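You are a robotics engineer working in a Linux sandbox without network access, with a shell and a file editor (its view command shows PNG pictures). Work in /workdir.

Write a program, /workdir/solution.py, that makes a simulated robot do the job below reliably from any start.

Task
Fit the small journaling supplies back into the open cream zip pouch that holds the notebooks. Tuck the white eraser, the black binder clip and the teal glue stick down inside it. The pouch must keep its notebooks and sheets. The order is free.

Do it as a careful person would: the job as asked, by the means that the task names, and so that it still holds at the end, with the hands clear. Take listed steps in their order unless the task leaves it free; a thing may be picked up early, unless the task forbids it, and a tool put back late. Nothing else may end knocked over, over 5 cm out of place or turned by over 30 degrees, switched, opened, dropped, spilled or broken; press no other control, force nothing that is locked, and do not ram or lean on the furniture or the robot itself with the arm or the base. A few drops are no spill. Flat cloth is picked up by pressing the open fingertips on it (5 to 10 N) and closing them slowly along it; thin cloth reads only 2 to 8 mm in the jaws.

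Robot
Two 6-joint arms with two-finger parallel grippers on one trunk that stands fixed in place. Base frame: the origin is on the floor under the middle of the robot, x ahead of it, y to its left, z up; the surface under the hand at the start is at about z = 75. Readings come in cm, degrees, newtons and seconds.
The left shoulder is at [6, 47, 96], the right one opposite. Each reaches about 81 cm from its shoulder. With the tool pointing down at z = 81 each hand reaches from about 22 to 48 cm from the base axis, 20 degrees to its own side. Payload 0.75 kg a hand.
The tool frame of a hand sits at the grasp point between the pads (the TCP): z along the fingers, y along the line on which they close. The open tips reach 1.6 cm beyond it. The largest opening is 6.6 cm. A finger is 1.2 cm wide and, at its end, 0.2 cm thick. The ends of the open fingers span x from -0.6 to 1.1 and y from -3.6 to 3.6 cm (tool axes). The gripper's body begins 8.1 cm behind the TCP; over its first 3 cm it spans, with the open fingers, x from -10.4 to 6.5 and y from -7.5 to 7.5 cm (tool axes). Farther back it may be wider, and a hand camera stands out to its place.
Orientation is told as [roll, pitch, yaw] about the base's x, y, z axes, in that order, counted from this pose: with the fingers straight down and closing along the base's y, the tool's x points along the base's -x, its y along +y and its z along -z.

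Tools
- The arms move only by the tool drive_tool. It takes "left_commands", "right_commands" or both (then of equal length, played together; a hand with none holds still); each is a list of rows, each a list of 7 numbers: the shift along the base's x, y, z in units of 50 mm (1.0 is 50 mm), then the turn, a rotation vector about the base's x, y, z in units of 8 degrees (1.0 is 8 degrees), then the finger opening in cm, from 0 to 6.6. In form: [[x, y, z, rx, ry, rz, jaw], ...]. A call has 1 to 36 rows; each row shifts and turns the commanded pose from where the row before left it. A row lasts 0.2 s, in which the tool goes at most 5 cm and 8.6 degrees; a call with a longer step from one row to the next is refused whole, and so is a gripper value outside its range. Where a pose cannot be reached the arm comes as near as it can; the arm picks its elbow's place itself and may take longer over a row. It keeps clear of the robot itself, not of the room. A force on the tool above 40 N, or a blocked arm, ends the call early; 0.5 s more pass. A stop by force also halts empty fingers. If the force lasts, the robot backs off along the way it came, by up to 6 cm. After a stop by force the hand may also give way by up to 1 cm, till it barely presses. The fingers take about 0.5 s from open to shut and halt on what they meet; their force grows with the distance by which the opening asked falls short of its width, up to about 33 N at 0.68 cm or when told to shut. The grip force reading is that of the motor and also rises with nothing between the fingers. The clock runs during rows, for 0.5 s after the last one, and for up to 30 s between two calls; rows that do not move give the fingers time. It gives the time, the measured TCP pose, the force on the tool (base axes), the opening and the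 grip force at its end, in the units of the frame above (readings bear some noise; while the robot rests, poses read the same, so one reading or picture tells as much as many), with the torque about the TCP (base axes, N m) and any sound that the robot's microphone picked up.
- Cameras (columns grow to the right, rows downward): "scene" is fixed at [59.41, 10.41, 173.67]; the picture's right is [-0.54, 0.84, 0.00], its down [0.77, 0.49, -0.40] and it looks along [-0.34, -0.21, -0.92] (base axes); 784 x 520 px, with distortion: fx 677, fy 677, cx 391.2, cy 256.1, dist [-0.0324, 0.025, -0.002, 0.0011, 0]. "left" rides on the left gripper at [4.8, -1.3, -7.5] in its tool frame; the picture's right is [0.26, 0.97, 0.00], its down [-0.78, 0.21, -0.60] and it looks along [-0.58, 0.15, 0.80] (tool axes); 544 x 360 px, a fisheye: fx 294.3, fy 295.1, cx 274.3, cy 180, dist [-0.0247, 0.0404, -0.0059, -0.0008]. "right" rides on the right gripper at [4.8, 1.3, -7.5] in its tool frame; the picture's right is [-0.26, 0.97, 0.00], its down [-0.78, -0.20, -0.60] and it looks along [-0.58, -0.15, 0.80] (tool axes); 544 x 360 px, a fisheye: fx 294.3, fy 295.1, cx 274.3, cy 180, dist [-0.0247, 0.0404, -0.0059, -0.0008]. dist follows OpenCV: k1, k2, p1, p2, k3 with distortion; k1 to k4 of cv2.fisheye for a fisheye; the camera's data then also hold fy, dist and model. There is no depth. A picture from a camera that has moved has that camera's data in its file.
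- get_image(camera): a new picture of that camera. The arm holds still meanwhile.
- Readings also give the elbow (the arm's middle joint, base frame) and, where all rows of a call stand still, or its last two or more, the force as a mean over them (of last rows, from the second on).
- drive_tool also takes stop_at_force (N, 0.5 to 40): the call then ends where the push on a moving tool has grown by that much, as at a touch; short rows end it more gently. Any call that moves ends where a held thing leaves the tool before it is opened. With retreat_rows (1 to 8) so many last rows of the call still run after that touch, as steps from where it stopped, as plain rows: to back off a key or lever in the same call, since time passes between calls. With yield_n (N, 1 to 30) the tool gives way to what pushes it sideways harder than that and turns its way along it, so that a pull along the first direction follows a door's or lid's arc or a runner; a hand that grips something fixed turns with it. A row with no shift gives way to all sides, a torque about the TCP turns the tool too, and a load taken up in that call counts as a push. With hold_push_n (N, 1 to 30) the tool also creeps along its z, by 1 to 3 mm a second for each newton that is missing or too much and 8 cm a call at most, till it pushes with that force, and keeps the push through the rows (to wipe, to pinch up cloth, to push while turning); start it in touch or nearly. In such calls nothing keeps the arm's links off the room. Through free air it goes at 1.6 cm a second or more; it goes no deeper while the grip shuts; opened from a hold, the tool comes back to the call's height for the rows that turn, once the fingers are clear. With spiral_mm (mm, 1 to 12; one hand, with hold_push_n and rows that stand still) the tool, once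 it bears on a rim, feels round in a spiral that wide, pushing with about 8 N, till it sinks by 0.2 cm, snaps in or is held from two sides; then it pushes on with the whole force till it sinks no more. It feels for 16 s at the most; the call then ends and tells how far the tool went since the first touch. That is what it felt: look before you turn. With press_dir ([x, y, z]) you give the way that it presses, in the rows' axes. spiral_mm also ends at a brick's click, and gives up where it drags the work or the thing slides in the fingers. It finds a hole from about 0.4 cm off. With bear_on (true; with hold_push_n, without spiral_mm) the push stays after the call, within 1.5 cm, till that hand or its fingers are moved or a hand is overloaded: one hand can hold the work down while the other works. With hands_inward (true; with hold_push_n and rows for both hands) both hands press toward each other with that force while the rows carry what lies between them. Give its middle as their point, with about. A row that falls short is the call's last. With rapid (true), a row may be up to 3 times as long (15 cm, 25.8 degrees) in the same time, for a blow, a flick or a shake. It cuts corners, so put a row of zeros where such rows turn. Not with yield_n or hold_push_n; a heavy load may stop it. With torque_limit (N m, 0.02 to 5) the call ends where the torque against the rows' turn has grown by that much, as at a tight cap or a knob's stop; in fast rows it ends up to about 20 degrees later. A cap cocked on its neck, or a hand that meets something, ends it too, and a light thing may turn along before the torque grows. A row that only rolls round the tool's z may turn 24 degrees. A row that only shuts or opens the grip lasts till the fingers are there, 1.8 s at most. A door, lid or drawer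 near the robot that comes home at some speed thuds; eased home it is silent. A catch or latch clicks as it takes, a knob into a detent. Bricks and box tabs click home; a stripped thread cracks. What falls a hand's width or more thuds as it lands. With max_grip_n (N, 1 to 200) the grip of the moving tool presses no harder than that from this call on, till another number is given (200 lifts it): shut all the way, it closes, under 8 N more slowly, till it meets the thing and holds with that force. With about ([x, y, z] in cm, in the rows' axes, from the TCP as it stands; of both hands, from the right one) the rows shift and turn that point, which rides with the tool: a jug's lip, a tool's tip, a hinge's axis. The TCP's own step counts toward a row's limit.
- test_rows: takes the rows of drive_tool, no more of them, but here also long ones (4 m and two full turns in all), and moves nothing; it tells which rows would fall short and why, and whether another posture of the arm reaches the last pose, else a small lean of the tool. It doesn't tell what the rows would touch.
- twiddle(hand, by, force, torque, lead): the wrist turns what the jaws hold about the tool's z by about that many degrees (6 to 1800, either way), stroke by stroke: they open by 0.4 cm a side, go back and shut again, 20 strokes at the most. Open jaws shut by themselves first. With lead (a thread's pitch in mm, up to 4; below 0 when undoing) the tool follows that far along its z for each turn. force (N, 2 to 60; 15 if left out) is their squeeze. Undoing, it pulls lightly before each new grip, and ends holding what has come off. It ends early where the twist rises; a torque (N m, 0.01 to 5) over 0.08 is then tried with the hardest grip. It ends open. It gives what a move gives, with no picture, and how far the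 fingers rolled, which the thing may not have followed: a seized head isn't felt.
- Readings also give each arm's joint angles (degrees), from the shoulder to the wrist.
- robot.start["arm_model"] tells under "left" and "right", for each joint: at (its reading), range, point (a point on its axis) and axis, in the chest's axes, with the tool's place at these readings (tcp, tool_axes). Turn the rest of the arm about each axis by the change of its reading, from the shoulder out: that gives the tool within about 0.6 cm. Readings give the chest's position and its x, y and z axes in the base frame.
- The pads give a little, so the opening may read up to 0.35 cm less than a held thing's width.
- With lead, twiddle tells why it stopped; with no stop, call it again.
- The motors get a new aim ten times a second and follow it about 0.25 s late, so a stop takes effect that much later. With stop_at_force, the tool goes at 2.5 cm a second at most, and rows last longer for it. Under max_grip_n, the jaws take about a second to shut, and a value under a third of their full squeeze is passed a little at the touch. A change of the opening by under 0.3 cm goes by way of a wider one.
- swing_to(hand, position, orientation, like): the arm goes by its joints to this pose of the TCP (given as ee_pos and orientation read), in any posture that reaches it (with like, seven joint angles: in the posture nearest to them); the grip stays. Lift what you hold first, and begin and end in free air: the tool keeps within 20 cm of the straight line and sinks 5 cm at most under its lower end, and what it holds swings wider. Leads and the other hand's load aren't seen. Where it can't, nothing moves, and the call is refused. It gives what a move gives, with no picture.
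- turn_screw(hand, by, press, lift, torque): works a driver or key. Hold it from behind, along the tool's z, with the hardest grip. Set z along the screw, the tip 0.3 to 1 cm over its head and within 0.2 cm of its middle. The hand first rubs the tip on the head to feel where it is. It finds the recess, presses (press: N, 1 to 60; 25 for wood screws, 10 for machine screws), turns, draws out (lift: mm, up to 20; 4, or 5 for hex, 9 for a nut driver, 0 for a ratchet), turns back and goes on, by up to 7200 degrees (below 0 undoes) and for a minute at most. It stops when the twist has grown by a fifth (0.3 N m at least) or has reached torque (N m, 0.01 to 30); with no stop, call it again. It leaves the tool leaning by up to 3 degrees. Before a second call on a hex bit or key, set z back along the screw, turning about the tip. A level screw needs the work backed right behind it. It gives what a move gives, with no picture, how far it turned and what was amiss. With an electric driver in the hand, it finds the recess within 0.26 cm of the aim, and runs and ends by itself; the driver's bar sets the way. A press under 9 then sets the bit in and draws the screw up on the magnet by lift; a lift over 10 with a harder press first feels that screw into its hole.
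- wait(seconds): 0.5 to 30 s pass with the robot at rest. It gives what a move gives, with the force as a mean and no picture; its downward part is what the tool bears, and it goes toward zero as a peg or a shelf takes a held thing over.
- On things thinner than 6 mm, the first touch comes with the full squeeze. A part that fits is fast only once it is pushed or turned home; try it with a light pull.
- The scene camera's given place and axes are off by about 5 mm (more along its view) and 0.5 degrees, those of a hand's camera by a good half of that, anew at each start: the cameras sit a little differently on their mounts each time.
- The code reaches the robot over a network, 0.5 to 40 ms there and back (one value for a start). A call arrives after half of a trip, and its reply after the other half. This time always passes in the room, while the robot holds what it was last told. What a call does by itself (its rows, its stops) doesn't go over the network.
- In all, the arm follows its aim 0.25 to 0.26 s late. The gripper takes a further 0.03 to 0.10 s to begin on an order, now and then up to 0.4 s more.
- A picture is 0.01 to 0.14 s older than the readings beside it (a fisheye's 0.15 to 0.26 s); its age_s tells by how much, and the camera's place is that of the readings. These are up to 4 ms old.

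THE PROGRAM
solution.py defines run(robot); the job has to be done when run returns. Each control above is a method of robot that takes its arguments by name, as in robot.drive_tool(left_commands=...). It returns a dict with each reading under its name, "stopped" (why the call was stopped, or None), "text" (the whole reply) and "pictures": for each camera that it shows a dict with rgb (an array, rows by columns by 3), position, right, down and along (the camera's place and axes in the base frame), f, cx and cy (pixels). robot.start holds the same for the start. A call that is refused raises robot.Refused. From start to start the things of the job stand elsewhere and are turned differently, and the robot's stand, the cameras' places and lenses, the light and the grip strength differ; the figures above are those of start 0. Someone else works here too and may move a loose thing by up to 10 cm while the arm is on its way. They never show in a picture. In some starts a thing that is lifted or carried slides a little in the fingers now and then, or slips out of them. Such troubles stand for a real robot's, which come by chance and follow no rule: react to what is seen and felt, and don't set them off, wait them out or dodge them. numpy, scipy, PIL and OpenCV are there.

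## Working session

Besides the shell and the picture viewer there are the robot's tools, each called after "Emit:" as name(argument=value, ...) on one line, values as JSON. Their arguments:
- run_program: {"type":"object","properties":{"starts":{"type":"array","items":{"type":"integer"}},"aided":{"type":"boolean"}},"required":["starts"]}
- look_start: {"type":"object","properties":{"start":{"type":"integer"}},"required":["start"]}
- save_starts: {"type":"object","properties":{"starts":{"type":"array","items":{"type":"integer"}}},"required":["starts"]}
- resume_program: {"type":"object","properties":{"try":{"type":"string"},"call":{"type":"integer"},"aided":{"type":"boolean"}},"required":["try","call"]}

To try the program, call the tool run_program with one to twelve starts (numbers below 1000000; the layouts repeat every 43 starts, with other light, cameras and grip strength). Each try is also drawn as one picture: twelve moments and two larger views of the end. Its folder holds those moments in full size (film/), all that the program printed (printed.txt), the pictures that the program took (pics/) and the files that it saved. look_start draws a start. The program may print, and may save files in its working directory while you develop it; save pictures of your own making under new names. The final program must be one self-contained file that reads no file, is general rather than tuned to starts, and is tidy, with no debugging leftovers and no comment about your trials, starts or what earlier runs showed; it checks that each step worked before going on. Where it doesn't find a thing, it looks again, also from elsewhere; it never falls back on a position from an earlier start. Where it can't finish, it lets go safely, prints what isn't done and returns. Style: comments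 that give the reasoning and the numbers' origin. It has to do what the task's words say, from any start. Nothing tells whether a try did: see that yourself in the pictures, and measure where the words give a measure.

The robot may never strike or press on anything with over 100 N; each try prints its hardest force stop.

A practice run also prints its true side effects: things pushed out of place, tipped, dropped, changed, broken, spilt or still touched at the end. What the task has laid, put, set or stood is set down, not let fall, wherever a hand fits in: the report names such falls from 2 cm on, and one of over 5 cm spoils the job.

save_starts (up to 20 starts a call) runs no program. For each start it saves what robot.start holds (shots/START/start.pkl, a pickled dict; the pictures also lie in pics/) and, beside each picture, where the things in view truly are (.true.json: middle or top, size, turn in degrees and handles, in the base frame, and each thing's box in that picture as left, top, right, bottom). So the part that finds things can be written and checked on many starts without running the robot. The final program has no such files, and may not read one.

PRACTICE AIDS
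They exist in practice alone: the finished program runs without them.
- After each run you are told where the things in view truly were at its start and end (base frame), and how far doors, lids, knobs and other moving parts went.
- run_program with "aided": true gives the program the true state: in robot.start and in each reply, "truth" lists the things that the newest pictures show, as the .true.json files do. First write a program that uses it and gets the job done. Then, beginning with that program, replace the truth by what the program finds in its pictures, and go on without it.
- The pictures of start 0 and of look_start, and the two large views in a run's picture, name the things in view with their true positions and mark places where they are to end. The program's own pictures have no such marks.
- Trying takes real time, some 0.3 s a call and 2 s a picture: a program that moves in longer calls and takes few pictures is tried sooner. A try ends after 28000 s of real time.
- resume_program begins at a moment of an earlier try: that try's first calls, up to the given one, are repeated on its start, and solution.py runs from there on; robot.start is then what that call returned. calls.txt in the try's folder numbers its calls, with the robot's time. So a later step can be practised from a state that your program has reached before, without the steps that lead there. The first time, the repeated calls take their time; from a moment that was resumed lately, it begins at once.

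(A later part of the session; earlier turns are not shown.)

View /workdir/view/m.png

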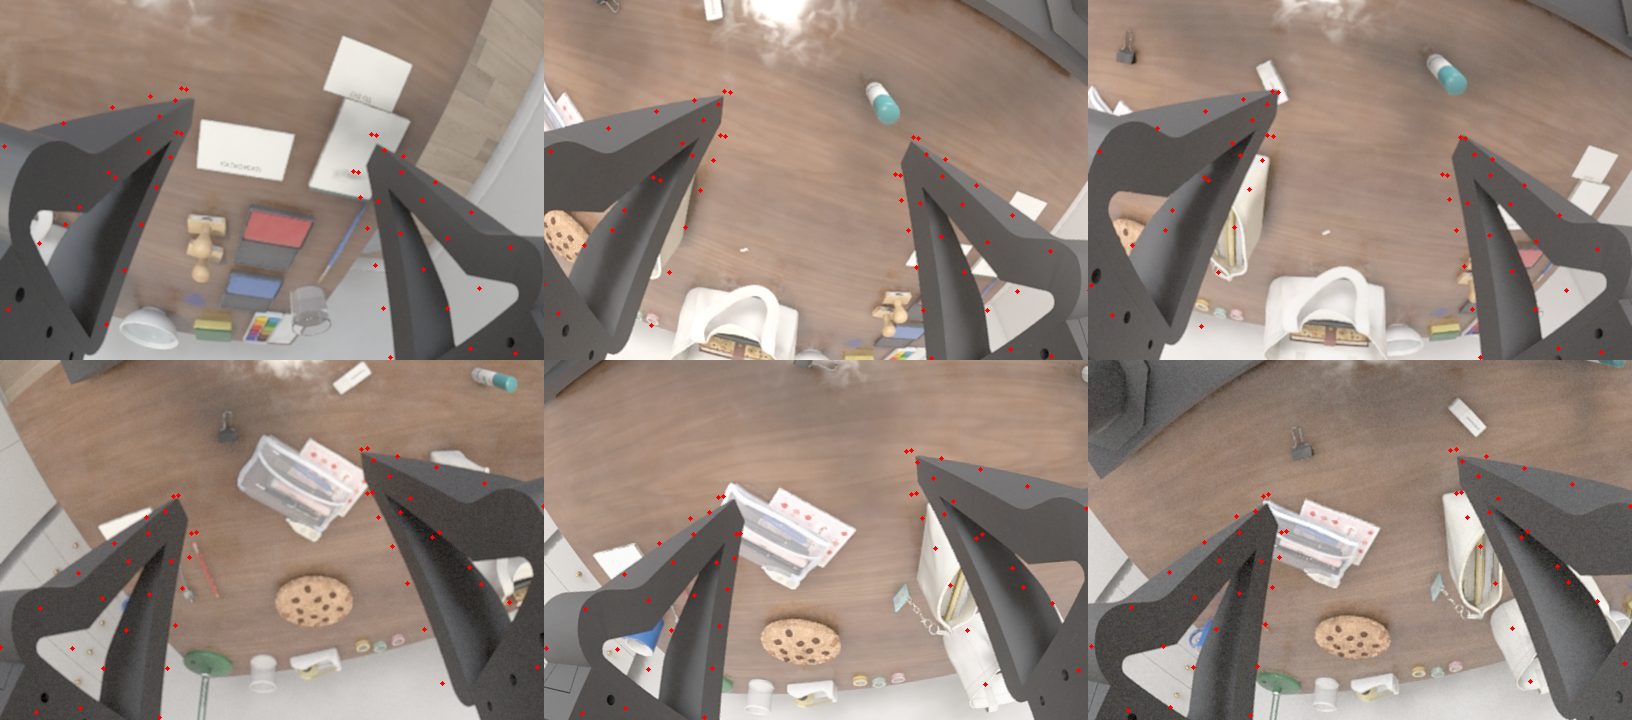

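```bash
cd /workdir && ls -la . parts dev && cat parts/10_geometry.py parts/20_arm.py
```

```text
.:
total 72
drwxr-xr-x  9 agent agent  4096 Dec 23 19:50 .
drwxr-xr-x 22 root  root   4096 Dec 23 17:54 ..
drwxr-xr-x  2 agent agent  4096 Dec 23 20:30 dev
-rw-r--r--  1 agent agent 12825 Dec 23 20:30 log.txt
drwxr-xr-x  2 agent agent  4096 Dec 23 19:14 parts
drwxr-xr-x  2 agent agent  4096 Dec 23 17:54 pics
drwxr-xr-x 39 agent agent  4096 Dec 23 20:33 runs
drwxr-xr-x 62 agent agent  4096 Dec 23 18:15 shots
-rw-r--r--  1 agent agent 19705 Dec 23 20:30 solution.py
drwxr-xr-x  3 agent agent  4096 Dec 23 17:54 start0
drwxr-xr-x  2 agent agent  4096 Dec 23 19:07 view

dev:
total 160
drwxr-xr-x 2 agent agent  4096 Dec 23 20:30 .
drwxr-xr-x 9 agent agent  4096 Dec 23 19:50 ..
-rw-r--r-- 1 agent agent   584 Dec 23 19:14 aid.py
-rw-r--r-- 1 agent agent  6062 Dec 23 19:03 base.py
-rw-r--r-- 1 agent agent  2378 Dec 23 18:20 cam.py
-rw-r--r-- 1 agent agent  5547 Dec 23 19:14 exp1.py
-rw-r--r-- 1 agent agent  1256 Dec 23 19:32 exp2.py
-rw-r--r-- 1 agent agent  1947 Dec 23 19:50 exp3.py
-rw-r--r-- 1 agent agent  2327 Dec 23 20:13 exp4.py
-rw-r--r-- 1 agent agent  1805 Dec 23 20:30 exp5.py
-rw-r--r-- 1 agent agent  6020 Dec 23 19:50 exp_head.py
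-rw-r--r-- 1 agent agent  2303 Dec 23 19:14 fake.py
-rw-r--r-- 1 agent agent   546 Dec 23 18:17 inner.py
-rw-r--r-- 1 agent agent   638 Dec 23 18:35 lag.py
-rw-r--r-- 1 agent agent  1475 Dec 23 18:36 lag2.py
-rw-r--r-- 1 agent agent  1530 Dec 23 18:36 lag3.py
-rw-r--r-- 1 agent agent    93 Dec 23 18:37 last.sh
-rw-r--r-- 1 agent agent    69 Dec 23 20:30 modes.py
-rw-r--r-- 1 agent agent   759 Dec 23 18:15 mont.py
-rw-r--r-- 1 agent agent   888 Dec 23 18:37 pics.py
-rw-r--r-- 1 agent agent   700 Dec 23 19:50 reach.py
-rw-r--r-- 1 agent agent  2835 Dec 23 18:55 rim3d.py
-rw-r--r-- 1 agent agent 50289 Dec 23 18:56 rimobs.pkl
-rw-r--r-- 1 agent agent   927 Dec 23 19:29 sc.py
-rw-r--r-- 1 agent agent   705 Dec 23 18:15 truths.py

parts:
total 24
drwxr-xr-x 2 agent agent 4096 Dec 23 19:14 .
drwxr-xr-x 9 agent agent 4096 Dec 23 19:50 ..
-rw-r--r-- 1 agent agent 2769 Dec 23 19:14 10_geometry.py
-rw-r--r-- 1 agent agent 8458 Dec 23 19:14 20_arm.py
import cv2
import numpy as np
from scipy.ndimage import map_coordinates
from scipy.optimize import least_squares
from scipy.spatial.transform import Rotation

# ---------------------------------------------------------------- geometry (cm, degrees)

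AHEAD, LEFT, UP = np.eye(3)
FINGERS_DOWN = np.diag([-1.0, 1.0, -1.0])    # the tool's axes at orientation [0, 0, 0]
TABLE = 75.0


def turn(vector):
    """Rotation matrix of a rotation vector in degrees."""
    return cv2.Rodrigues(np.radians(np.asarray(vector, float)))[0]


def turn_between(old, new):
    return Rotation.from_matrix(new @ old.T).as_rotvec(degrees=True)


def level(heading):
    return turn(UP * heading) @ AHEAD


def bearing(vector):
    return np.degrees(np.arctan2(vector[1], vector[0]))


def wrap(angle):
    return (angle + 180) % 360 - 180


def at_height(point, z):
    return np.array([point[0], point[1], z])


def hand_axes(heading, tilt=0, camera_up=False):
    """Fingers leaning by tilt from straight down toward the heading, closing level.

    The hand's camera is then on the underside; half a roll brings it to the top."""
    return turn(UP * heading) @ turn(-LEFT * tilt) @ FINGERS_DOWN @ turn(UP * 180 * camera_up)


class Pose:
    """Where a rigid thing is: its origin and its axes (columns) in the base frame."""

    def __init__(self, origin, axes):
        self.origin, self.axes = np.asarray(origin, float), axes

    @classmethod
    def upright(cls, origin, heading):
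        return cls(origin, turn(UP * heading))

    @property
    def heading(self):
        return bearing(self.axes[:, 0])

    def place(self, points):
        return np.asarray(points, float) @ self.axes.T + self.origin

    def local(self, points):
        return (np.asarray(points, float) - self.origin) @ self.axes

    def inverse(self):
        return Pose(self.local(np.zeros(3)), self.axes.T)

    def shifted(self, shift):
        return Pose(self.origin + shift, self.axes)

    def __matmul__(self, other):
        return Pose(self.place(other.origin), self.axes @ other.axes)


def grid_points(xs, ys, zs):
    return np.array([(x, y, z) for x in xs for y in ys for z in zs], float)


class Block:
    """An upright box that the hand has to keep clear of."""

    def __init__(self, pose, low, high):
        self.pose, self.low, self.high = pose, np.array(low, float), np.array(high, float)

    def distance(self, points):
        local = self.pose.local(points)
        outside = np.maximum(self.low - local, local - self.high)
        return (np.linalg.norm(np.maximum(outside, 0), axis=-1) + np.minimum(outside.max(-1), 0)).min()


# The plate that carries the two arms, as the scene camera shows it.
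PLATFORM = Block(Pose.upright([0, 0, 0], 0), [-25, -62, 0], [17, 62, 83.3])


# ---------------------------------------------------------------- the arms

OPEN = 6.6
# The hand's body in tool axes is a cross: the finger rail, a big bracket toward -x, the camera
# toward +x, and the wrist behind them. Extents from the robot's data sheet and the scene picture.
HAND_BODY = np.vstack([
    grid_points([-3.5, 0, 3], np.linspace(-7.5, 7.5, 9), [-8.1, -11]),
    grid_points([-10.4, -8, -6], [-2.6, 0, 2.6], [-8.6, -12]),
    grid_points([4, 6.4], [-2.4, 0, 2.4], [-7.2, -9]),
    grid_points([-3.5, 0, 3.5], [-3.5, 0, 3.5], [-15, -20])])


def finger_points(gap):
    """Outline of the two fingers, which thicken from 0.2 cm at the tip to 4 cm at the rail."""
    return np.array([(x, side * y, 1.6 - 9.7 * t) for t in np.linspace(0, 1, 8) for side in (-1, 1)
                     for y in (gap / 2, gap / 2 + 0.2 + 4 * t) for x in (-0.6 - t, 1.1 + t)])


class Arm:
    """One arm: closed-form kinematics, and moves that make up for its soft, sticking joints."""

    JOINTS = [0, 1, 3, 4, 5, 6]    # of the seven readings, the third is no real joint
    # Folded over the robot's own plate: out of the scene camera's view and of the other arm's way.
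    PARKED = np.array([100.0, -32, 118, 0, 94, 0])

    def __init__(self, robot, name):
        self.robot, self.name = robot, name
        self.side = 1 if name == "left" else -1
        model = robot.start["arm_model"][name]
        _, shoulder, _, elbow, _, wrist, _ = np.array(model["point"])
        self.shoulder = shoulder + robot.start["chest position"]
        self.upper, self.fore = np.linalg.norm(elbow - shoulder), np.linalg.norm(wrist - elbow)
        self.hand = np.linalg.norm(model["tcp"] - wrist)
        outward = level(-self.side * model["at"][0])
        self.crank = bearing([(elbow - shoulder)[2], (elbow - shoulder) @ outward]) - model["at"][1]
        self.limits = np.array(model["range"])[self.JOINTS].T
        self.jaw = OPEN
        self.read(robot.start)
        self.commanded, self.lead = self.pose, np.zeros(6)

    def forward(self, q):
        base = turn(-UP * self.side * q[0])
        fore = base @ turn(LEFT * (q[1] + q[2]))
        axes = fore @ turn(-UP * self.side * q[3]) @ turn(LEFT * q[4]) @ turn(-UP * self.side * q[5])
        upper = base @ turn(LEFT * (q[1] + self.crank))
        return Pose(self.shoulder + self.upper * upper[:, 2] + self.fore * fore[:, 2] + self.hand * axes[:, 2], axes)

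    def inverse(self, pose):
        """Joint angles with the elbow up and the wrist bent forward; an arm too short stretches."""
        wrist = pose.origin - self.hand * pose.axes[:, 2] - self.shoulder
        cosine = (wrist @ wrist - self.upper ** 2 - self.fore ** 2) / (2 * self.upper * self.fore)
        bend = np.arccos(np.clip(cosine, -1, 1))
        upper = (bearing([wrist[2], np.hypot(*wrist[:2])])
                 - bearing([self.upper + self.fore * np.cos(bend), self.fore * np.sin(bend)]))
        fore = upper + np.degrees(bend)
        rest = (turn(UP * bearing(wrist)) @ turn(LEFT * fore)).T @ pose.axes
        return np.array([-self.side * bearing(wrist), upper - self.crank, fore - upper + self.crank,
                         -self.side * bearing(rest[:, 2]), np.degrees(np.arccos(np.clip(rest[2, 2], -1, 1))),
                         -self.side * bearing([-rest[2, 0], rest[2, 1]])])

    def ease(self, pose):
        """Degrees left before a joint limit, a straight elbow or a straight wrist; below 0 out of reach."""
        q = self.inverse(pose)
        return min((q - self.limits[0]).min() - 3, (self.limits[1] - q).min() - 3, q[2] - self.crank - 12, q[4] - 10)

    def read(self, reply):
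        self.reply = reply
        axes = Rotation.from_euler("xyz", reply[self.name + "_orientation"], degrees=True).as_matrix()
        self.pose = Pose(reply[self.name + "_ee_pos"], axes @ FINGERS_DOWN)
        self.q = self.inverse(self.pose)
        self.gap = reply[self.name + "_finger_gap"]

    def play(self, pose):
        """How far each joint trails its command while it moves: friction, more with a long lever."""
        lever = (np.hypot(*(pose.origin - self.shoulder)[:2]) - 50) / 20
        return np.array([0.19, 1.15 + 0.3 * lever, 0.58 + 0.1 * lever, 0.2, 0.28, 0.24])

    def rows_to(self, pose):
        """Rows of drive_tool (5 cm, 8 degrees a unit) that take the command on to this pose."""
        shift, spin = pose.origin - self.commanded.origin, turn_between(self.commanded.axes, pose.axes)
        count = int(max(1, np.ceil(np.linalg.norm(shift) / 4.9), np.ceil(np.linalg.norm(spin) / 8.4)))
        self.commanded = pose
        return [[*map(float, shift / 5 / count), *map(float, spin / 8 / count), float(self.jaw)]] * count

    def drive(self, rows, **options):
        for first in range(0, len(rows), 36):
            self.read(self.robot.drive_tool(**{self.name + "_commands": rows[first:first + 36]}, **options))
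            if self.reply["stopped"]:    # a stop resets the command to where the tool is
                self.commanded, self.lead = self.pose, np.zeros(6)
                return False
        return True

    def follow(self, path):
        """Go through these joint angles, each joint commanded ahead by its play. False if stopped."""
        model = self.forward(self.q + self.lead)
        # What the command holds beyond the play is the sag under gravity: keep it.
        sag, twist = self.commanded.origin - model.origin, model.axes.T @ self.commanded.axes
        start, last, lead, run, rows = self.q, self.q, self.lead, np.zeros(6), []
        for q in [*path, path[-1]]:
            step, last = q - last, q
            run = np.where(run * step >= 0, run + step, step)
            lead = np.where(np.abs(run) > 0.05, np.sign(run) * self.play(self.forward(q)), lead)
            ahead = self.forward(q + lead)
            rows += self.rows_to(Pose(ahead.origin + sag, ahead.axes @ twist))
        if not self.drive(rows):
            return False
        play = self.play(self.pose)
        self.lead = np.where(np.abs(self.q - start) > 0.25, np.sign(lead) * play,
                             np.clip(lead + last - self.q, -play, play))
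        return True

    def line(self, *goals, step=3.0):
        """Straight lines through the goals, step cm in each row of 0.2 s."""
        path, here = [], self.pose
        for goal in goals:
            shift, spin = goal.origin - here.origin, turn_between(here.axes, goal.axes)
            count = int(max(1, np.ceil(np.linalg.norm(shift) / step), np.ceil(np.linalg.norm(spin) / 7)))
            path += [self.inverse(Pose(here.origin + shift * k / count, turn(spin * k / count) @ here.axes))
                     for k in range(1, count + 1)]
            here = goal
        return self.follow(path)

    def miss(self, goal):
        return np.linalg.norm(self.pose.origin - goal.origin)

    def settle(self, goal, within=0.2, tries=3, step=3.0):
        """A line in free air, repeated till the reading agrees."""
        for _ in range(tries):
            if not self.line(goal, step=step) or self.miss(goal) < within:
                break

    def joint_path(self, goal):
        """Even steps in joint space, each short enough for one row."""
        probe = [self.forward(q) for q in np.linspace(self.q, goal, 13)]
        rows = np.cumsum([0] + [max(np.linalg.norm(b.origin - a.origin) / 4.2,
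                                    np.linalg.norm(turn_between(a.axes, b.axes)) / 7.6, 1e-3)
                                for a, b in zip(probe, probe[1:])])
        shares = np.interp(np.linspace(0, rows[-1], int(rows[-1]) + 2)[1:], rows, np.linspace(0, 1, 13))
        return [self.q + (goal - self.q) * share for share in shares]

    def swing(self, goal, floor):
        """Through joint space to these angles, the way arched so that the hand stays above floor."""
        outline = np.vstack([HAND_BODY, finger_points(self.jaw)])
        path = self.joint_path(goal)
        for index, q in enumerate(path[:-1]):
            pose = self.forward(q)
            lack = floor - pose.place(outline)[:, 2].min()
            if lack > 0:    # raise it by the shoulder joint alone, which cannot run into a limit of the wrist
                path[index] = q - np.array([0, np.degrees(lack / np.hypot(*(pose.origin - self.shoulder)[:2])), 0, 0, 0, 0])
        return self.follow(path)

    def set_jaws(self, opening):
        self.jaw = opening
        return self.drive(self.rows_to(self.commanded))
```

```bash
cd /workdir && cat dev/aid.py dev/modes.py dev/exp_head.py dev/exp5.py
```

```text
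def truth(r,name):
    for t in r.get('truth',[]):
        if t['name']==name: return t
def true_pouch(P):
    k=np.array(P['corners']); return Pose.upright(at_height(P['centre'],0),bearing(k[0]-k[1]+k[3]-k[2]))
def brief(r,PF,names=('glue stick','eraser','binder clip','canvas zip pouch')):
    out=''
    for n in names:
        t=truth(r,n)
        if t:
            q=PF.local(t['centre'])
            if abs(q[0])>15 or abs(q[1])>8: continue
            out+=f" {n[:2]} {q[0]:.1f},{q[1]:.1f},{q[2]:.1f} t{t.get('tilt','')} {t.get('top_z',t.get('foot_top_z'))} |"
    return out
MODES={36.8: 'R+', 56.3: 'R-', 57.2: 'L-', 26.4: 'R-e', 35.1: 'R+e'}
G,ER,CL='glue stick','eraser','binder clip'
import builtins
LOG=open('log.txt','w')
def print(*a): builtins.print(*a,file=LOG,flush=True)
def run(robot):
    arms=[Arm(robot,'left'),Arm(robot,'right')]
    for a in arms: a.swing(a.PARKED,100)
    known={}
    def look(c):
        r=robot.get_image(camera=c)
        for t in r['truth']: known[t['name']]=t
        return r
    for t in robot.start['truth']: known[t['name']]=t
    look('scene'); PF=true_pouch(known['canvas zip pouch'])
    def pose_of(n):
        t=known[n]; return Pose.upright(at_height(t['centre'],75),t['yaw']+(90 if n==CL else 0))
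    def blocks(n):
        B=[PLATFORM,Block(PF,[-11.5,-3.8,75],[11,3.8,88])]
        for m,h in ((G,(1.3,1.3,9.7)),(ER,(3.1,1.1,1.2)),(CL,(2.7,1.6,1.7))):
            if m!=n and abs(PF.local(known[m]['centre'])[1])+max(0,abs(PF.local(known[m]['centre'])[0])-11)>3.5: B.append(Block(pose_of(m),[-h[0],-h[1],0],h))
        return B
    def clear(p,B):
        pts=p.place(np.vstack([HAND_BODY,finger_points(6)])); return min(b.distance(pts) for b in B)
    def insert_axes(a,n):
        best=None
        for hd in range(20,80,5):
            for tilt in (45,50,55,60):
                R=hand_axes(PF.heading-a.side*hd,tilt,True); back=level(PF.heading-a.side*hd)*(0 if n==G else -1.7)
                e=min(a.ease(Pose(PF.place([u,v,z])+back,R)) for u,v,z in ((-5.5,0,99),(-5.5,0,92),(-8.4,0,87)))
                c=-min(e,12)*3+abs(hd-50)*.3+abs(tilt-50)
                if e>0 and (best is None or c<best[0]): best=(c,hd,tilt,R)
        return best
    def grasps(n,P,tilted,A):
        out=[]; B=blocks(n)
        for a in A:
            if n==G:
                ia=insert_axes(a,n); tilt=ia[2] if tilted else 40
                C=[(Pose(P.origin+UP*9.0+level(h)*.4,hand_axes(h,tilt,True)),h) for h in range(-180,180,10)]
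            elif tilted: C=[(Pose(P.origin-level(h)*(3.05 if n==ER else 2.65)+UP*2.0,hand_axes(h,40)),h) for h in ([P.heading,P.heading+180] if n==ER else [P.heading])]
            else: C=[(Pose(P.origin-level(P.heading)*(0 if n==ER else 1.8)+UP*1.75,hand_axes(h,t)),h) for h in (P.heading,P.heading+180) for t in (0,15)]
            for p,h in C:
                e=min(a.ease(p),a.ease(p.shifted(UP*9)),a.ease(Pose(at_height(p.origin,97),p.axes))+8); c=min(clear(p,B),clear(p.shifted(UP*5),B))
                if e>0 and c>.5: out.append((min(e,25)+5*min(c,2.5)-(.05*abs(wrap(h-bearing(p.origin-a.shoulder)))),a,p))
        return sorted(out,key=lambda t:-t[0])
    def up(a,z=97):
        g=Pose(at_height(a.pose.origin,z),a.pose.axes)
        while a.ease(g)<-8: g=g.shifted(-UP)
        a.line(g)
    def go(a,p,floor=91):
        for b in arms:
            if b is not a and np.abs(b.q-b.PARKED).max()>5: b.swing(b.PARKED,92)
        a.swing(a.inverse(p),floor)
    def take(n,a,p):
        P=pose_of(n); a.jaw=6.2; go(a,Pose(at_height(p.origin,96),p.axes)); a.line(p.shifted(UP*5)); look(a.name); a.line(p.shifted(UP*2))
        look(a.name); a.settle(p,tries=2,within=.3); look(a.name)
        if np.linalg.norm(pose_of(n).origin-P.origin)>1: print('moved'); up(a); return False
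        a.set_jaws(0); print('take',n,a.name,'gap',a.gap,a.reply['time_s']); look(a.name)
        if a.gap<1: a.set_jaws(6.2); up(a); return False
        return True
    def fetch(n,A=None):
        A=A or [a for a in arms if insert_axes(a,n)]
        for k in range(5):
            look('scene'); g=grasps(n,pose_of(n),True,A)
            if g:
                _,a,p=g[0]
                if take(n,a,p.shifted(-UP*.3*k+level(bearing(p.axes[:,2]))*.3*k)):
                    up(a); look(a.name); look('scene')
                    if known[n]['centre'][2]>85: return a
                    print('not lifted'); a.set_jaws(6.2)
                continue
            g=grasps(n,pose_of(n),False,arms); _,a,p=g[0]; rel=pose_of(n).inverse()@p; opts=[]
            for x in (30,36,42):
                for y in range(-24,25,8):
                    for h in range(-90,91,30):
                        S=Pose.upright([x,y,75],h); q=S@rel; gg=grasps(n,S,True,A)
                        if gg and min(a.ease(q),a.ease(q.shifted(UP*10)))>5 and clear(q,blocks(n))>2: opts.append((gg[0][0]-.1*np.linalg.norm(S.origin-p.origin),q))
            q=max(opts,key=lambda t:t[0])[1]
            if take(n,a,p):
                up(a,95); go(a,Pose(at_height(q.origin,95),q.axes)); a.line(q.shifted(UP*2)); a.line(q,step=1); a.set_jaws(6); up(a); print('relayed')
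    class Held:
        def __init__(s,n,a,hd=None,tilt=None):
            s.n,s.a=n,a; _,h0,t0,_=insert_axes(a,n); hd=hd or h0; tilt=tilt or t0; s.L={G:9.7,ER:6.2,CL:5.3}[n]
            s.R=hand_axes(PF.heading-a.side*hd,tilt,True); s.h=level(PF.heading-a.side*hd)
            p=Pose(PF.place([-5.5,0.2,100 if n==G else 96])-s.h*(0 if n==G else 1.7),s.R); go(a,p,92); a.settle(p,tries=1)
            t=truth(look(a.name),n) or truth(look('scene'),n)
            print(n,a.name,hd,tilt,a.q.round(),t['yaw'],t['tilt'],t['foot_top_z']); s.measure(t); print('off',(s.off@s.h).round(1),s.off[2].round(1))
        def measure(s,t): s.off=s.a.pose.origin-at_height(t['centre'],t['centre'][2]-s.L/2)
        def put(s,u,v,z,tries=1,step=.5,fix=False):
            a=s.a; g=Pose(PF.place([u,v,z])+s.off,s.R); a.settle(g,tries=tries,step=step,within=.15); r=look(a.name)
            print((u,v,round(z,1)),PF.local(PF.origin+a.pose.origin-g.origin).round(1),'Fz',a.reply[a.name+'_contact_force'][2],brief(r,PF,s.names))
            if fix and truth(r,s.n): s.measure(truth(r,s.n))
            return a.pose.origin[2]-g.origin[2]
        names=(G,ER,CL,'canvas zip pouch')
        def down(s,u,v,*zs):
            for z in zs:
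                if s.put(u,v,z)>1.0: look('scene'); print('blocked'); return False
            look('scene'); return True
        def release(s):
            a=s.a; a.set_jaws(a.gap+.8); a.line(a.pose.shifted(-2*s.R[:,2]+UP),a.pose.shifted(-3*s.R[:,2]+5*UP),step=1); look('scene'); print('END',brief(look(a.name),PF,s.names),a.reply['time_s'])

    mode=MODES[round(robot.start['pictures']['scene']['position'][0],1)]; print(mode)
    A=arms[:1] if mode[0]=='L' else arms[1:]; side=1 if mode[1]=='+' else -1
    def state(n):
        r=look(H.a.name); out=''
        for m in (CL,ER):
            t=truth(r,m)
            if t and abs(PF.local(t['centre'])[1])<6 and abs(PF.local(t['centre'])[0])<9: q=PF.local(t['centre']); out+=f"{m[:2]} u{q[0]:.1f} v{q[1]:.1f} z{q[2]:.1f} t{t['tilt']} | "
        return out+' '.join(f"{m[:2]}{PF.local(truth(r,m)['centre'])[1]:.1f}" for m in ('kraft card','grey notebook','yellow notebook','white memo book','black sticker album') if truth(r,m))
    def put(u,v,z,step=.5,say=True):
        a=H.a; g=Pose(PF.place([u,v,z])+H.off,H.R); a.line(g,step=step); lag=a.pose.origin[2]-g.origin[2]
        if say: print(f' ({u},{v:.2f},{z}) lag{lag:.1f}',state(H.n))
        return lag
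    H=Held(G,fetch(G)); H.put(-5.5,.2,87,2,1.5,True); put(-5.5,.2,86.4,say=False)
    for u in (-8.7,-9.2):
        put(u,.2,86.3,say=False)
        if put(u,.2,84.8,say=False)<.6: break
    if H.down(u,.2,79): H.release()
    for n in ((ER,CL) if 'e' in mode else (CL,ER)):
        a=fetch(n,A); H=Held(n,a,86,50); u=0 if n==(ER if 'e' in mode else CL) else -3.2
        f=-.65*(H.h@PF.axes[:,1]) if n==CL else -side*.55
        H.put(u,0,87.3,2,1.5,True); put(u,side*1.8+f,86.7,say=False); ok=False
        for v in (3.1,3.5,3.9,4.3) if n==CL else (3.6,4,4.4,4.8):
            put(u,side*v+f,86.7)
            if put(u,side*v+f,84.0 if side>0 else 84.6,.4)<.45: ok=True; break
            put(u,side*v+f,86.7,say=False)
        if not ok: return
        for z,k in ((83,.3),(82.2,.6),(81.4,1)):
            if put(u,(side*v+f)*(1-k)+k*side*3.1,z)>.9: break
        H.names=(CL,ER,G,'canvas zip pouch'); H.release(); print(state(n))
```

```bash
cd /workdir && cat dev/cam.py dev/fake.py dev/truths.py dev/pics.py dev/mont.py; ls runs; ls shots | head -80 | tr '\n' ' '; ls shots/0 shots/0/pics
```

```text
import numpy as np, cv2, json, pickle
class Cam:
    def __init__(s,pic):
        s.rgb=pic.get('rgb'); s.c=np.array(pic['position'],float)
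        M=np.array([pic['right'],pic['down'],pic['along']],float); U,_,V=np.linalg.svd(M); s.M=U@V
        s.f=np.array([pic['f'],pic.get('fy',pic['f'])]); s.pp=np.array([pic['cx'],pic['cy']]); s.k=np.array(pic['dist'],float); s.fish=pic['model']=='fisheye'
    def px(s,P):
        q=(np.asarray(P,float)-s.c)@s.M.T; k=s.k
        if s.fish:
            r=np.hypot(q[...,0],q[...,1])+1e-9; t=np.arctan2(r,q[...,2]); t2=t*t
            d=t*(1+t2*(k[0]+t2*(k[1]+t2*(k[2]+t2*k[3]))))
            xy=q[...,:2]*(d/r)[...,None]
        else:
            x=q[...,0]/q[...,2];y=q[...,1]/q[...,2];r2=x*x+y*y;g=1+r2*(k[0]+r2*(k[1]+r2*k[4]))
            xy=np.stack([x*g+2*k[2]*x*y+k[3]*(r2+2*x*x),y*g+k[2]*(r2+2*y*y)+2*k[3]*x*y],-1)
        return xy*s.f+s.pp
    def ray(s,uv):
        uv=np.asarray(uv,float); sh=uv.shape[:-1]; K=np.array([[s.f[0],0,s.pp[0]],[0,s.f[1],s.pp[1]],[0,0,1]])
        n=(cv2.fisheye.undistortPoints if s.fish else cv2.undistortPoints)(uv.reshape(-1,1,2),K,s.k).reshape(-1,2)
        d=np.c_[n,np.ones(len(n))]@s.M; d/=np.linalg.norm(d,axis=1)[:,None]
        return d.reshape(*sh,3)
    def on_z(s,uv,z):
        d=s.ray(uv); return s.c+d*((z-s.c[2])/d[...,2])[...,None]
def load(path):
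    p=json.load(open(path+'.json')); p['rgb']=cv2.imread(path+'.png')[...,::-1].copy(); return Cam(p)
def truths(s):
    th={}
    for c in ('scene','left','right'):
        for t in json.load(open(f'shots/{s}/pics/000_{c}.true.json'))['things']: th.setdefault(t['name'],t)
    return th
def pframe(p):
    k=np.array(p['corners']); c=np.array(p['centre'],float)*[1,1,0]
    d=(k[0]-k[1]+k[3]-k[2])*[1,1,0]; d/=np.linalg.norm(d); return c,d,np.cross([0,0,1.],d)
def ortho(cam,o,u,v,z,ur=(-14,14),vr=(-6,6),res=0.03):
    U,V=np.meshgrid(np.arange(ur[0],ur[1],res),np.arange(vr[1],vr[0],-res))
    P=o*[1,1,0]+U[...,None]*u+V[...,None]*v+[0,0,z]
    m=cam.px(P).astype(np.float32)
    im=cv2.remap(cam.rgb,m[...,0],m[...,1],cv2.INTER_CUBIC)[...,::-1].copy()
    return im
def grid(im,ur,vr,res):
    for a in range(int(ur[0]),int(ur[1])):
        for b in range(int(vr[0]),int(vr[1])):
            cv2.circle(im,(int((a-ur[0])/res),int((vr[1]-b)/res)),2 if (a%5 or b%5) else 4,(0,0,255) if a and b else (255,0,0),-1)
    return im
"dry run without physics: checks for crashes and unreachable rows"
import sys,pickle,json,runpy,copy,numpy as np,time
sys.path.insert(0,'/workdir/dev')
from cam import truths
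S=runpy.run_path('/workdir/solution.py'); 
from scipy.spatial.transform import Rotation as Rot
S['Arm'].play=lambda s,p: np.zeros(6)
class Fake:
    class Refused(Exception): pass
    def __init__(s,k):
        s.start=pickle.load(open(f'/workdir/shots/{k}/start.pkl','rb')); s.T=truths(k); s.start['truth']=list(s.T.values()); s.r=dict(s.start); s.held={}; s.r['stopped']=None
    def pose(s,n): return S['Pose'](s.r[n+'_ee_pos'],Rot.from_euler('xyz',s.r[n+'_orientation'],degrees=True).as_matrix()@S['FINGERS_DOWN'])
    def drive_tool(s,**kw):
        s.r=dict(s.r)
        for n in ('left','right'):
            rows=kw.get(n+'_commands')
            if not rows: continue
            assert len(rows)<=36; p=s.pose(n); A=S['Arm'](s,n)
            for r in rows:
                r=np.array(r); assert np.linalg.norm(r[:3])<=1 and np.linalg.norm(r[3:6])<=8.6/8 and 0<=r[6]<=6.6
                p=S['Pose'](p.origin+5*r[:3],S['turn'](8*r[3:6])@p.axes)
                if A.ease(p)<-11: print('   HARD',n,A.inverse(p).round())
            s.r[n+'_ee_pos']=list(p.origin); s.r[n+'_orientation']=list(Rot.from_matrix(p.axes@S['FINGERS_DOWN'].T).as_euler('xyz',degrees=True))
            if r[6]==0 and n not in s.held:
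                m=min(('glue stick','eraser','binder clip'),key=lambda m:np.linalg.norm(np.array(s.T[m]['centre'])-p.origin)); t=s.T[m]
                s.held[n]=m,p.inverse()@S['Pose'].upright(t['centre'],t['yaw'])
            if n in s.held:
                m,rel=s.held[n]; q=p@rel; s.T[m]=dict(s.T[m],centre=list(q.origin),yaw=q.heading,foot_top_z=[q.origin[2]-max(s.T[m]['size'])/2,0])
                if r[6]>0: del s.held[n]
            s.r[n+'_finger_gap']=r[6] or 2.2
        s.r['time_s']=round(s.r['time_s']+.2*len(kw.get('left_commands') or kw['right_commands'])+.5,1)
        return s.r
    def get_image(s,camera): return {'truth':list(s.T.values())}
for k in sys.argv[1:]:
    t=time.time(); print('==',k)
    try: S['run'](Fake(int(k)))
    except Exception as e: import traceback; print('Error',repr(e),traceback.extract_tb(e.__traceback__)[-1].lineno)
    print('cpu',round(time.time()-t,1))
import json,pickle,numpy as np,sys
for s in range(60):
    th={}
    for c in ('scene','left','right'):
        for t in json.load(open(f'shots/{s}/pics/000_{c}.true.json'))['things']:
            th.setdefault(t['name'],t)
    st=pickle.load(open(f'shots/{s}/start.pkl','rb'))
    p=th['canvas zip pouch']; c=np.array(p['corners'])
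    d=c[0]-c[1]; e=c[1]-c[2]
    out=f"{s:2d} pouch {p['centre']} yaw {np.degrees(np.arctan2(d[1],d[0])):.0f} L{np.linalg.norm(d):.1f} W{np.linalg.norm(e):.1f} top {p['top_z']}"
    for n in ('glue stick','eraser','binder clip'):
        t=th.get(n)
        out+=f" | {n[:2]} {t['centre']} {t['size']} y{t['yaw']:.0f} t{t['tilt']}" if t else f' | {n} NONE'
    print(out)
import sys,glob,cv2; sys.path.insert(0,'/workdir/dev')
from mont import mont
from cam import *
# usage: pics.py run-glob [scene-centre x y]
d=sorted(glob.glob('/workdir/runs/'+sys.argv[1]+'*'))[-1]
f=sorted(glob.glob(d+'/pics/*.png')); f=[x for x in f if '/000_' not in x]
lo=int(sys.argv[2]) if len(sys.argv)>2 else 0; hi=int(sys.argv[3]) if len(sys.argv)>3 else 999
f=f[lo:hi]; s=int(d.split('start')[-1])%43; o=np.array(truths(s)['canvas zip pouch']['centre'])
ims=[]
for x in f:
    im=cv2.imread(x)
    if 'scene' in x:
        c=load(x[:-4]); a,b=c.px(o+[0,0,3]); k=c.f[0]/np.linalg.norm(c.c-o)*32/400
        im=cv2.warpAffine(im,np.array([[k,0,a-200*k],[0,k,b-150*k]]),(400,300),flags=cv2.INTER_CUBIC|cv2.WARP_INVERSE_MAP)
    else: im=im[0:300,72:472]
    ims.append(im)
mont(ims,'/workdir/view/m.png',min(4,len(ims)),1 if len(ims)>8 else 1.1,[x.split('/')[-1][:-4] for x in f])
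import cv2,numpy as np,sys
def mont(files,out,cols=3,scale=1.0,labels=None):
    ims=[cv2.imread(f) if isinstance(f,str) else f for f in files]
    ims=[cv2.resize(i,None,fx=scale,fy=scale,interpolation=cv2.INTER_AREA if scale<1 else cv2.INTER_CUBIC) for i in ims]
    h=max(i.shape[0] for i in ims); w=max(i.shape[1] for i in ims)
    rows=(len(ims)+cols-1)//cols
    M=np.zeros((rows*h,cols*w,3),np.uint8)
    for k,i in enumerate(ims):
        r,c=divmod(k,cols); M[r*h:r*h+i.shape[0],c*w:c*w+i.shape[1]]=i
        if labels: cv2.putText(M,str(labels[k]),(c*w+4,r*h+16),0,0.5,(0,255,255),1)
    cv2.imwrite(out,M)
if __name__=='__main__':
    mont(sys.argv[4:],sys.argv[1],int(sys.argv[2]),float(sys.argv[3]),[f.split('/')[-1][:-4] for f in sys.argv[4:]])
004_start20
005_start35
006_start35
007_start35
008_start2
008_start45
009_start35
010_start0
011_start35
012_start22
012_start31
012_start42
012_start7
013_start12
013_start25
013_start3
013_start7
013_start9
014_start14
014_start25
014_start3
014_start7
014_start9
015_start14
015_start22
015_start28
015_start3
016_start14
016_start28
016_start3
016_start31
016_start35
017_start14
017_start28
017_start31
017_start42
017_start57
0 1 10 11 12 13 14 15 16 17 18 19 2 20 21 22 23 24 25 26 27 28 29 3 30 31 32 33 34 35 36 37 38 39 4 40 41 42 43 44 45 46 47 48 49 5 50 51 52 53 54 55 56 57 58 59 6 7 8 9 shots/0:
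pics
start.pkl

shots/0/pics:
000_left.json
000_left.png
000_left.true.json
000_right.json
000_right.png
000_right.true.json
000_scene.json
000_scene.png
000_scene.true.json
```

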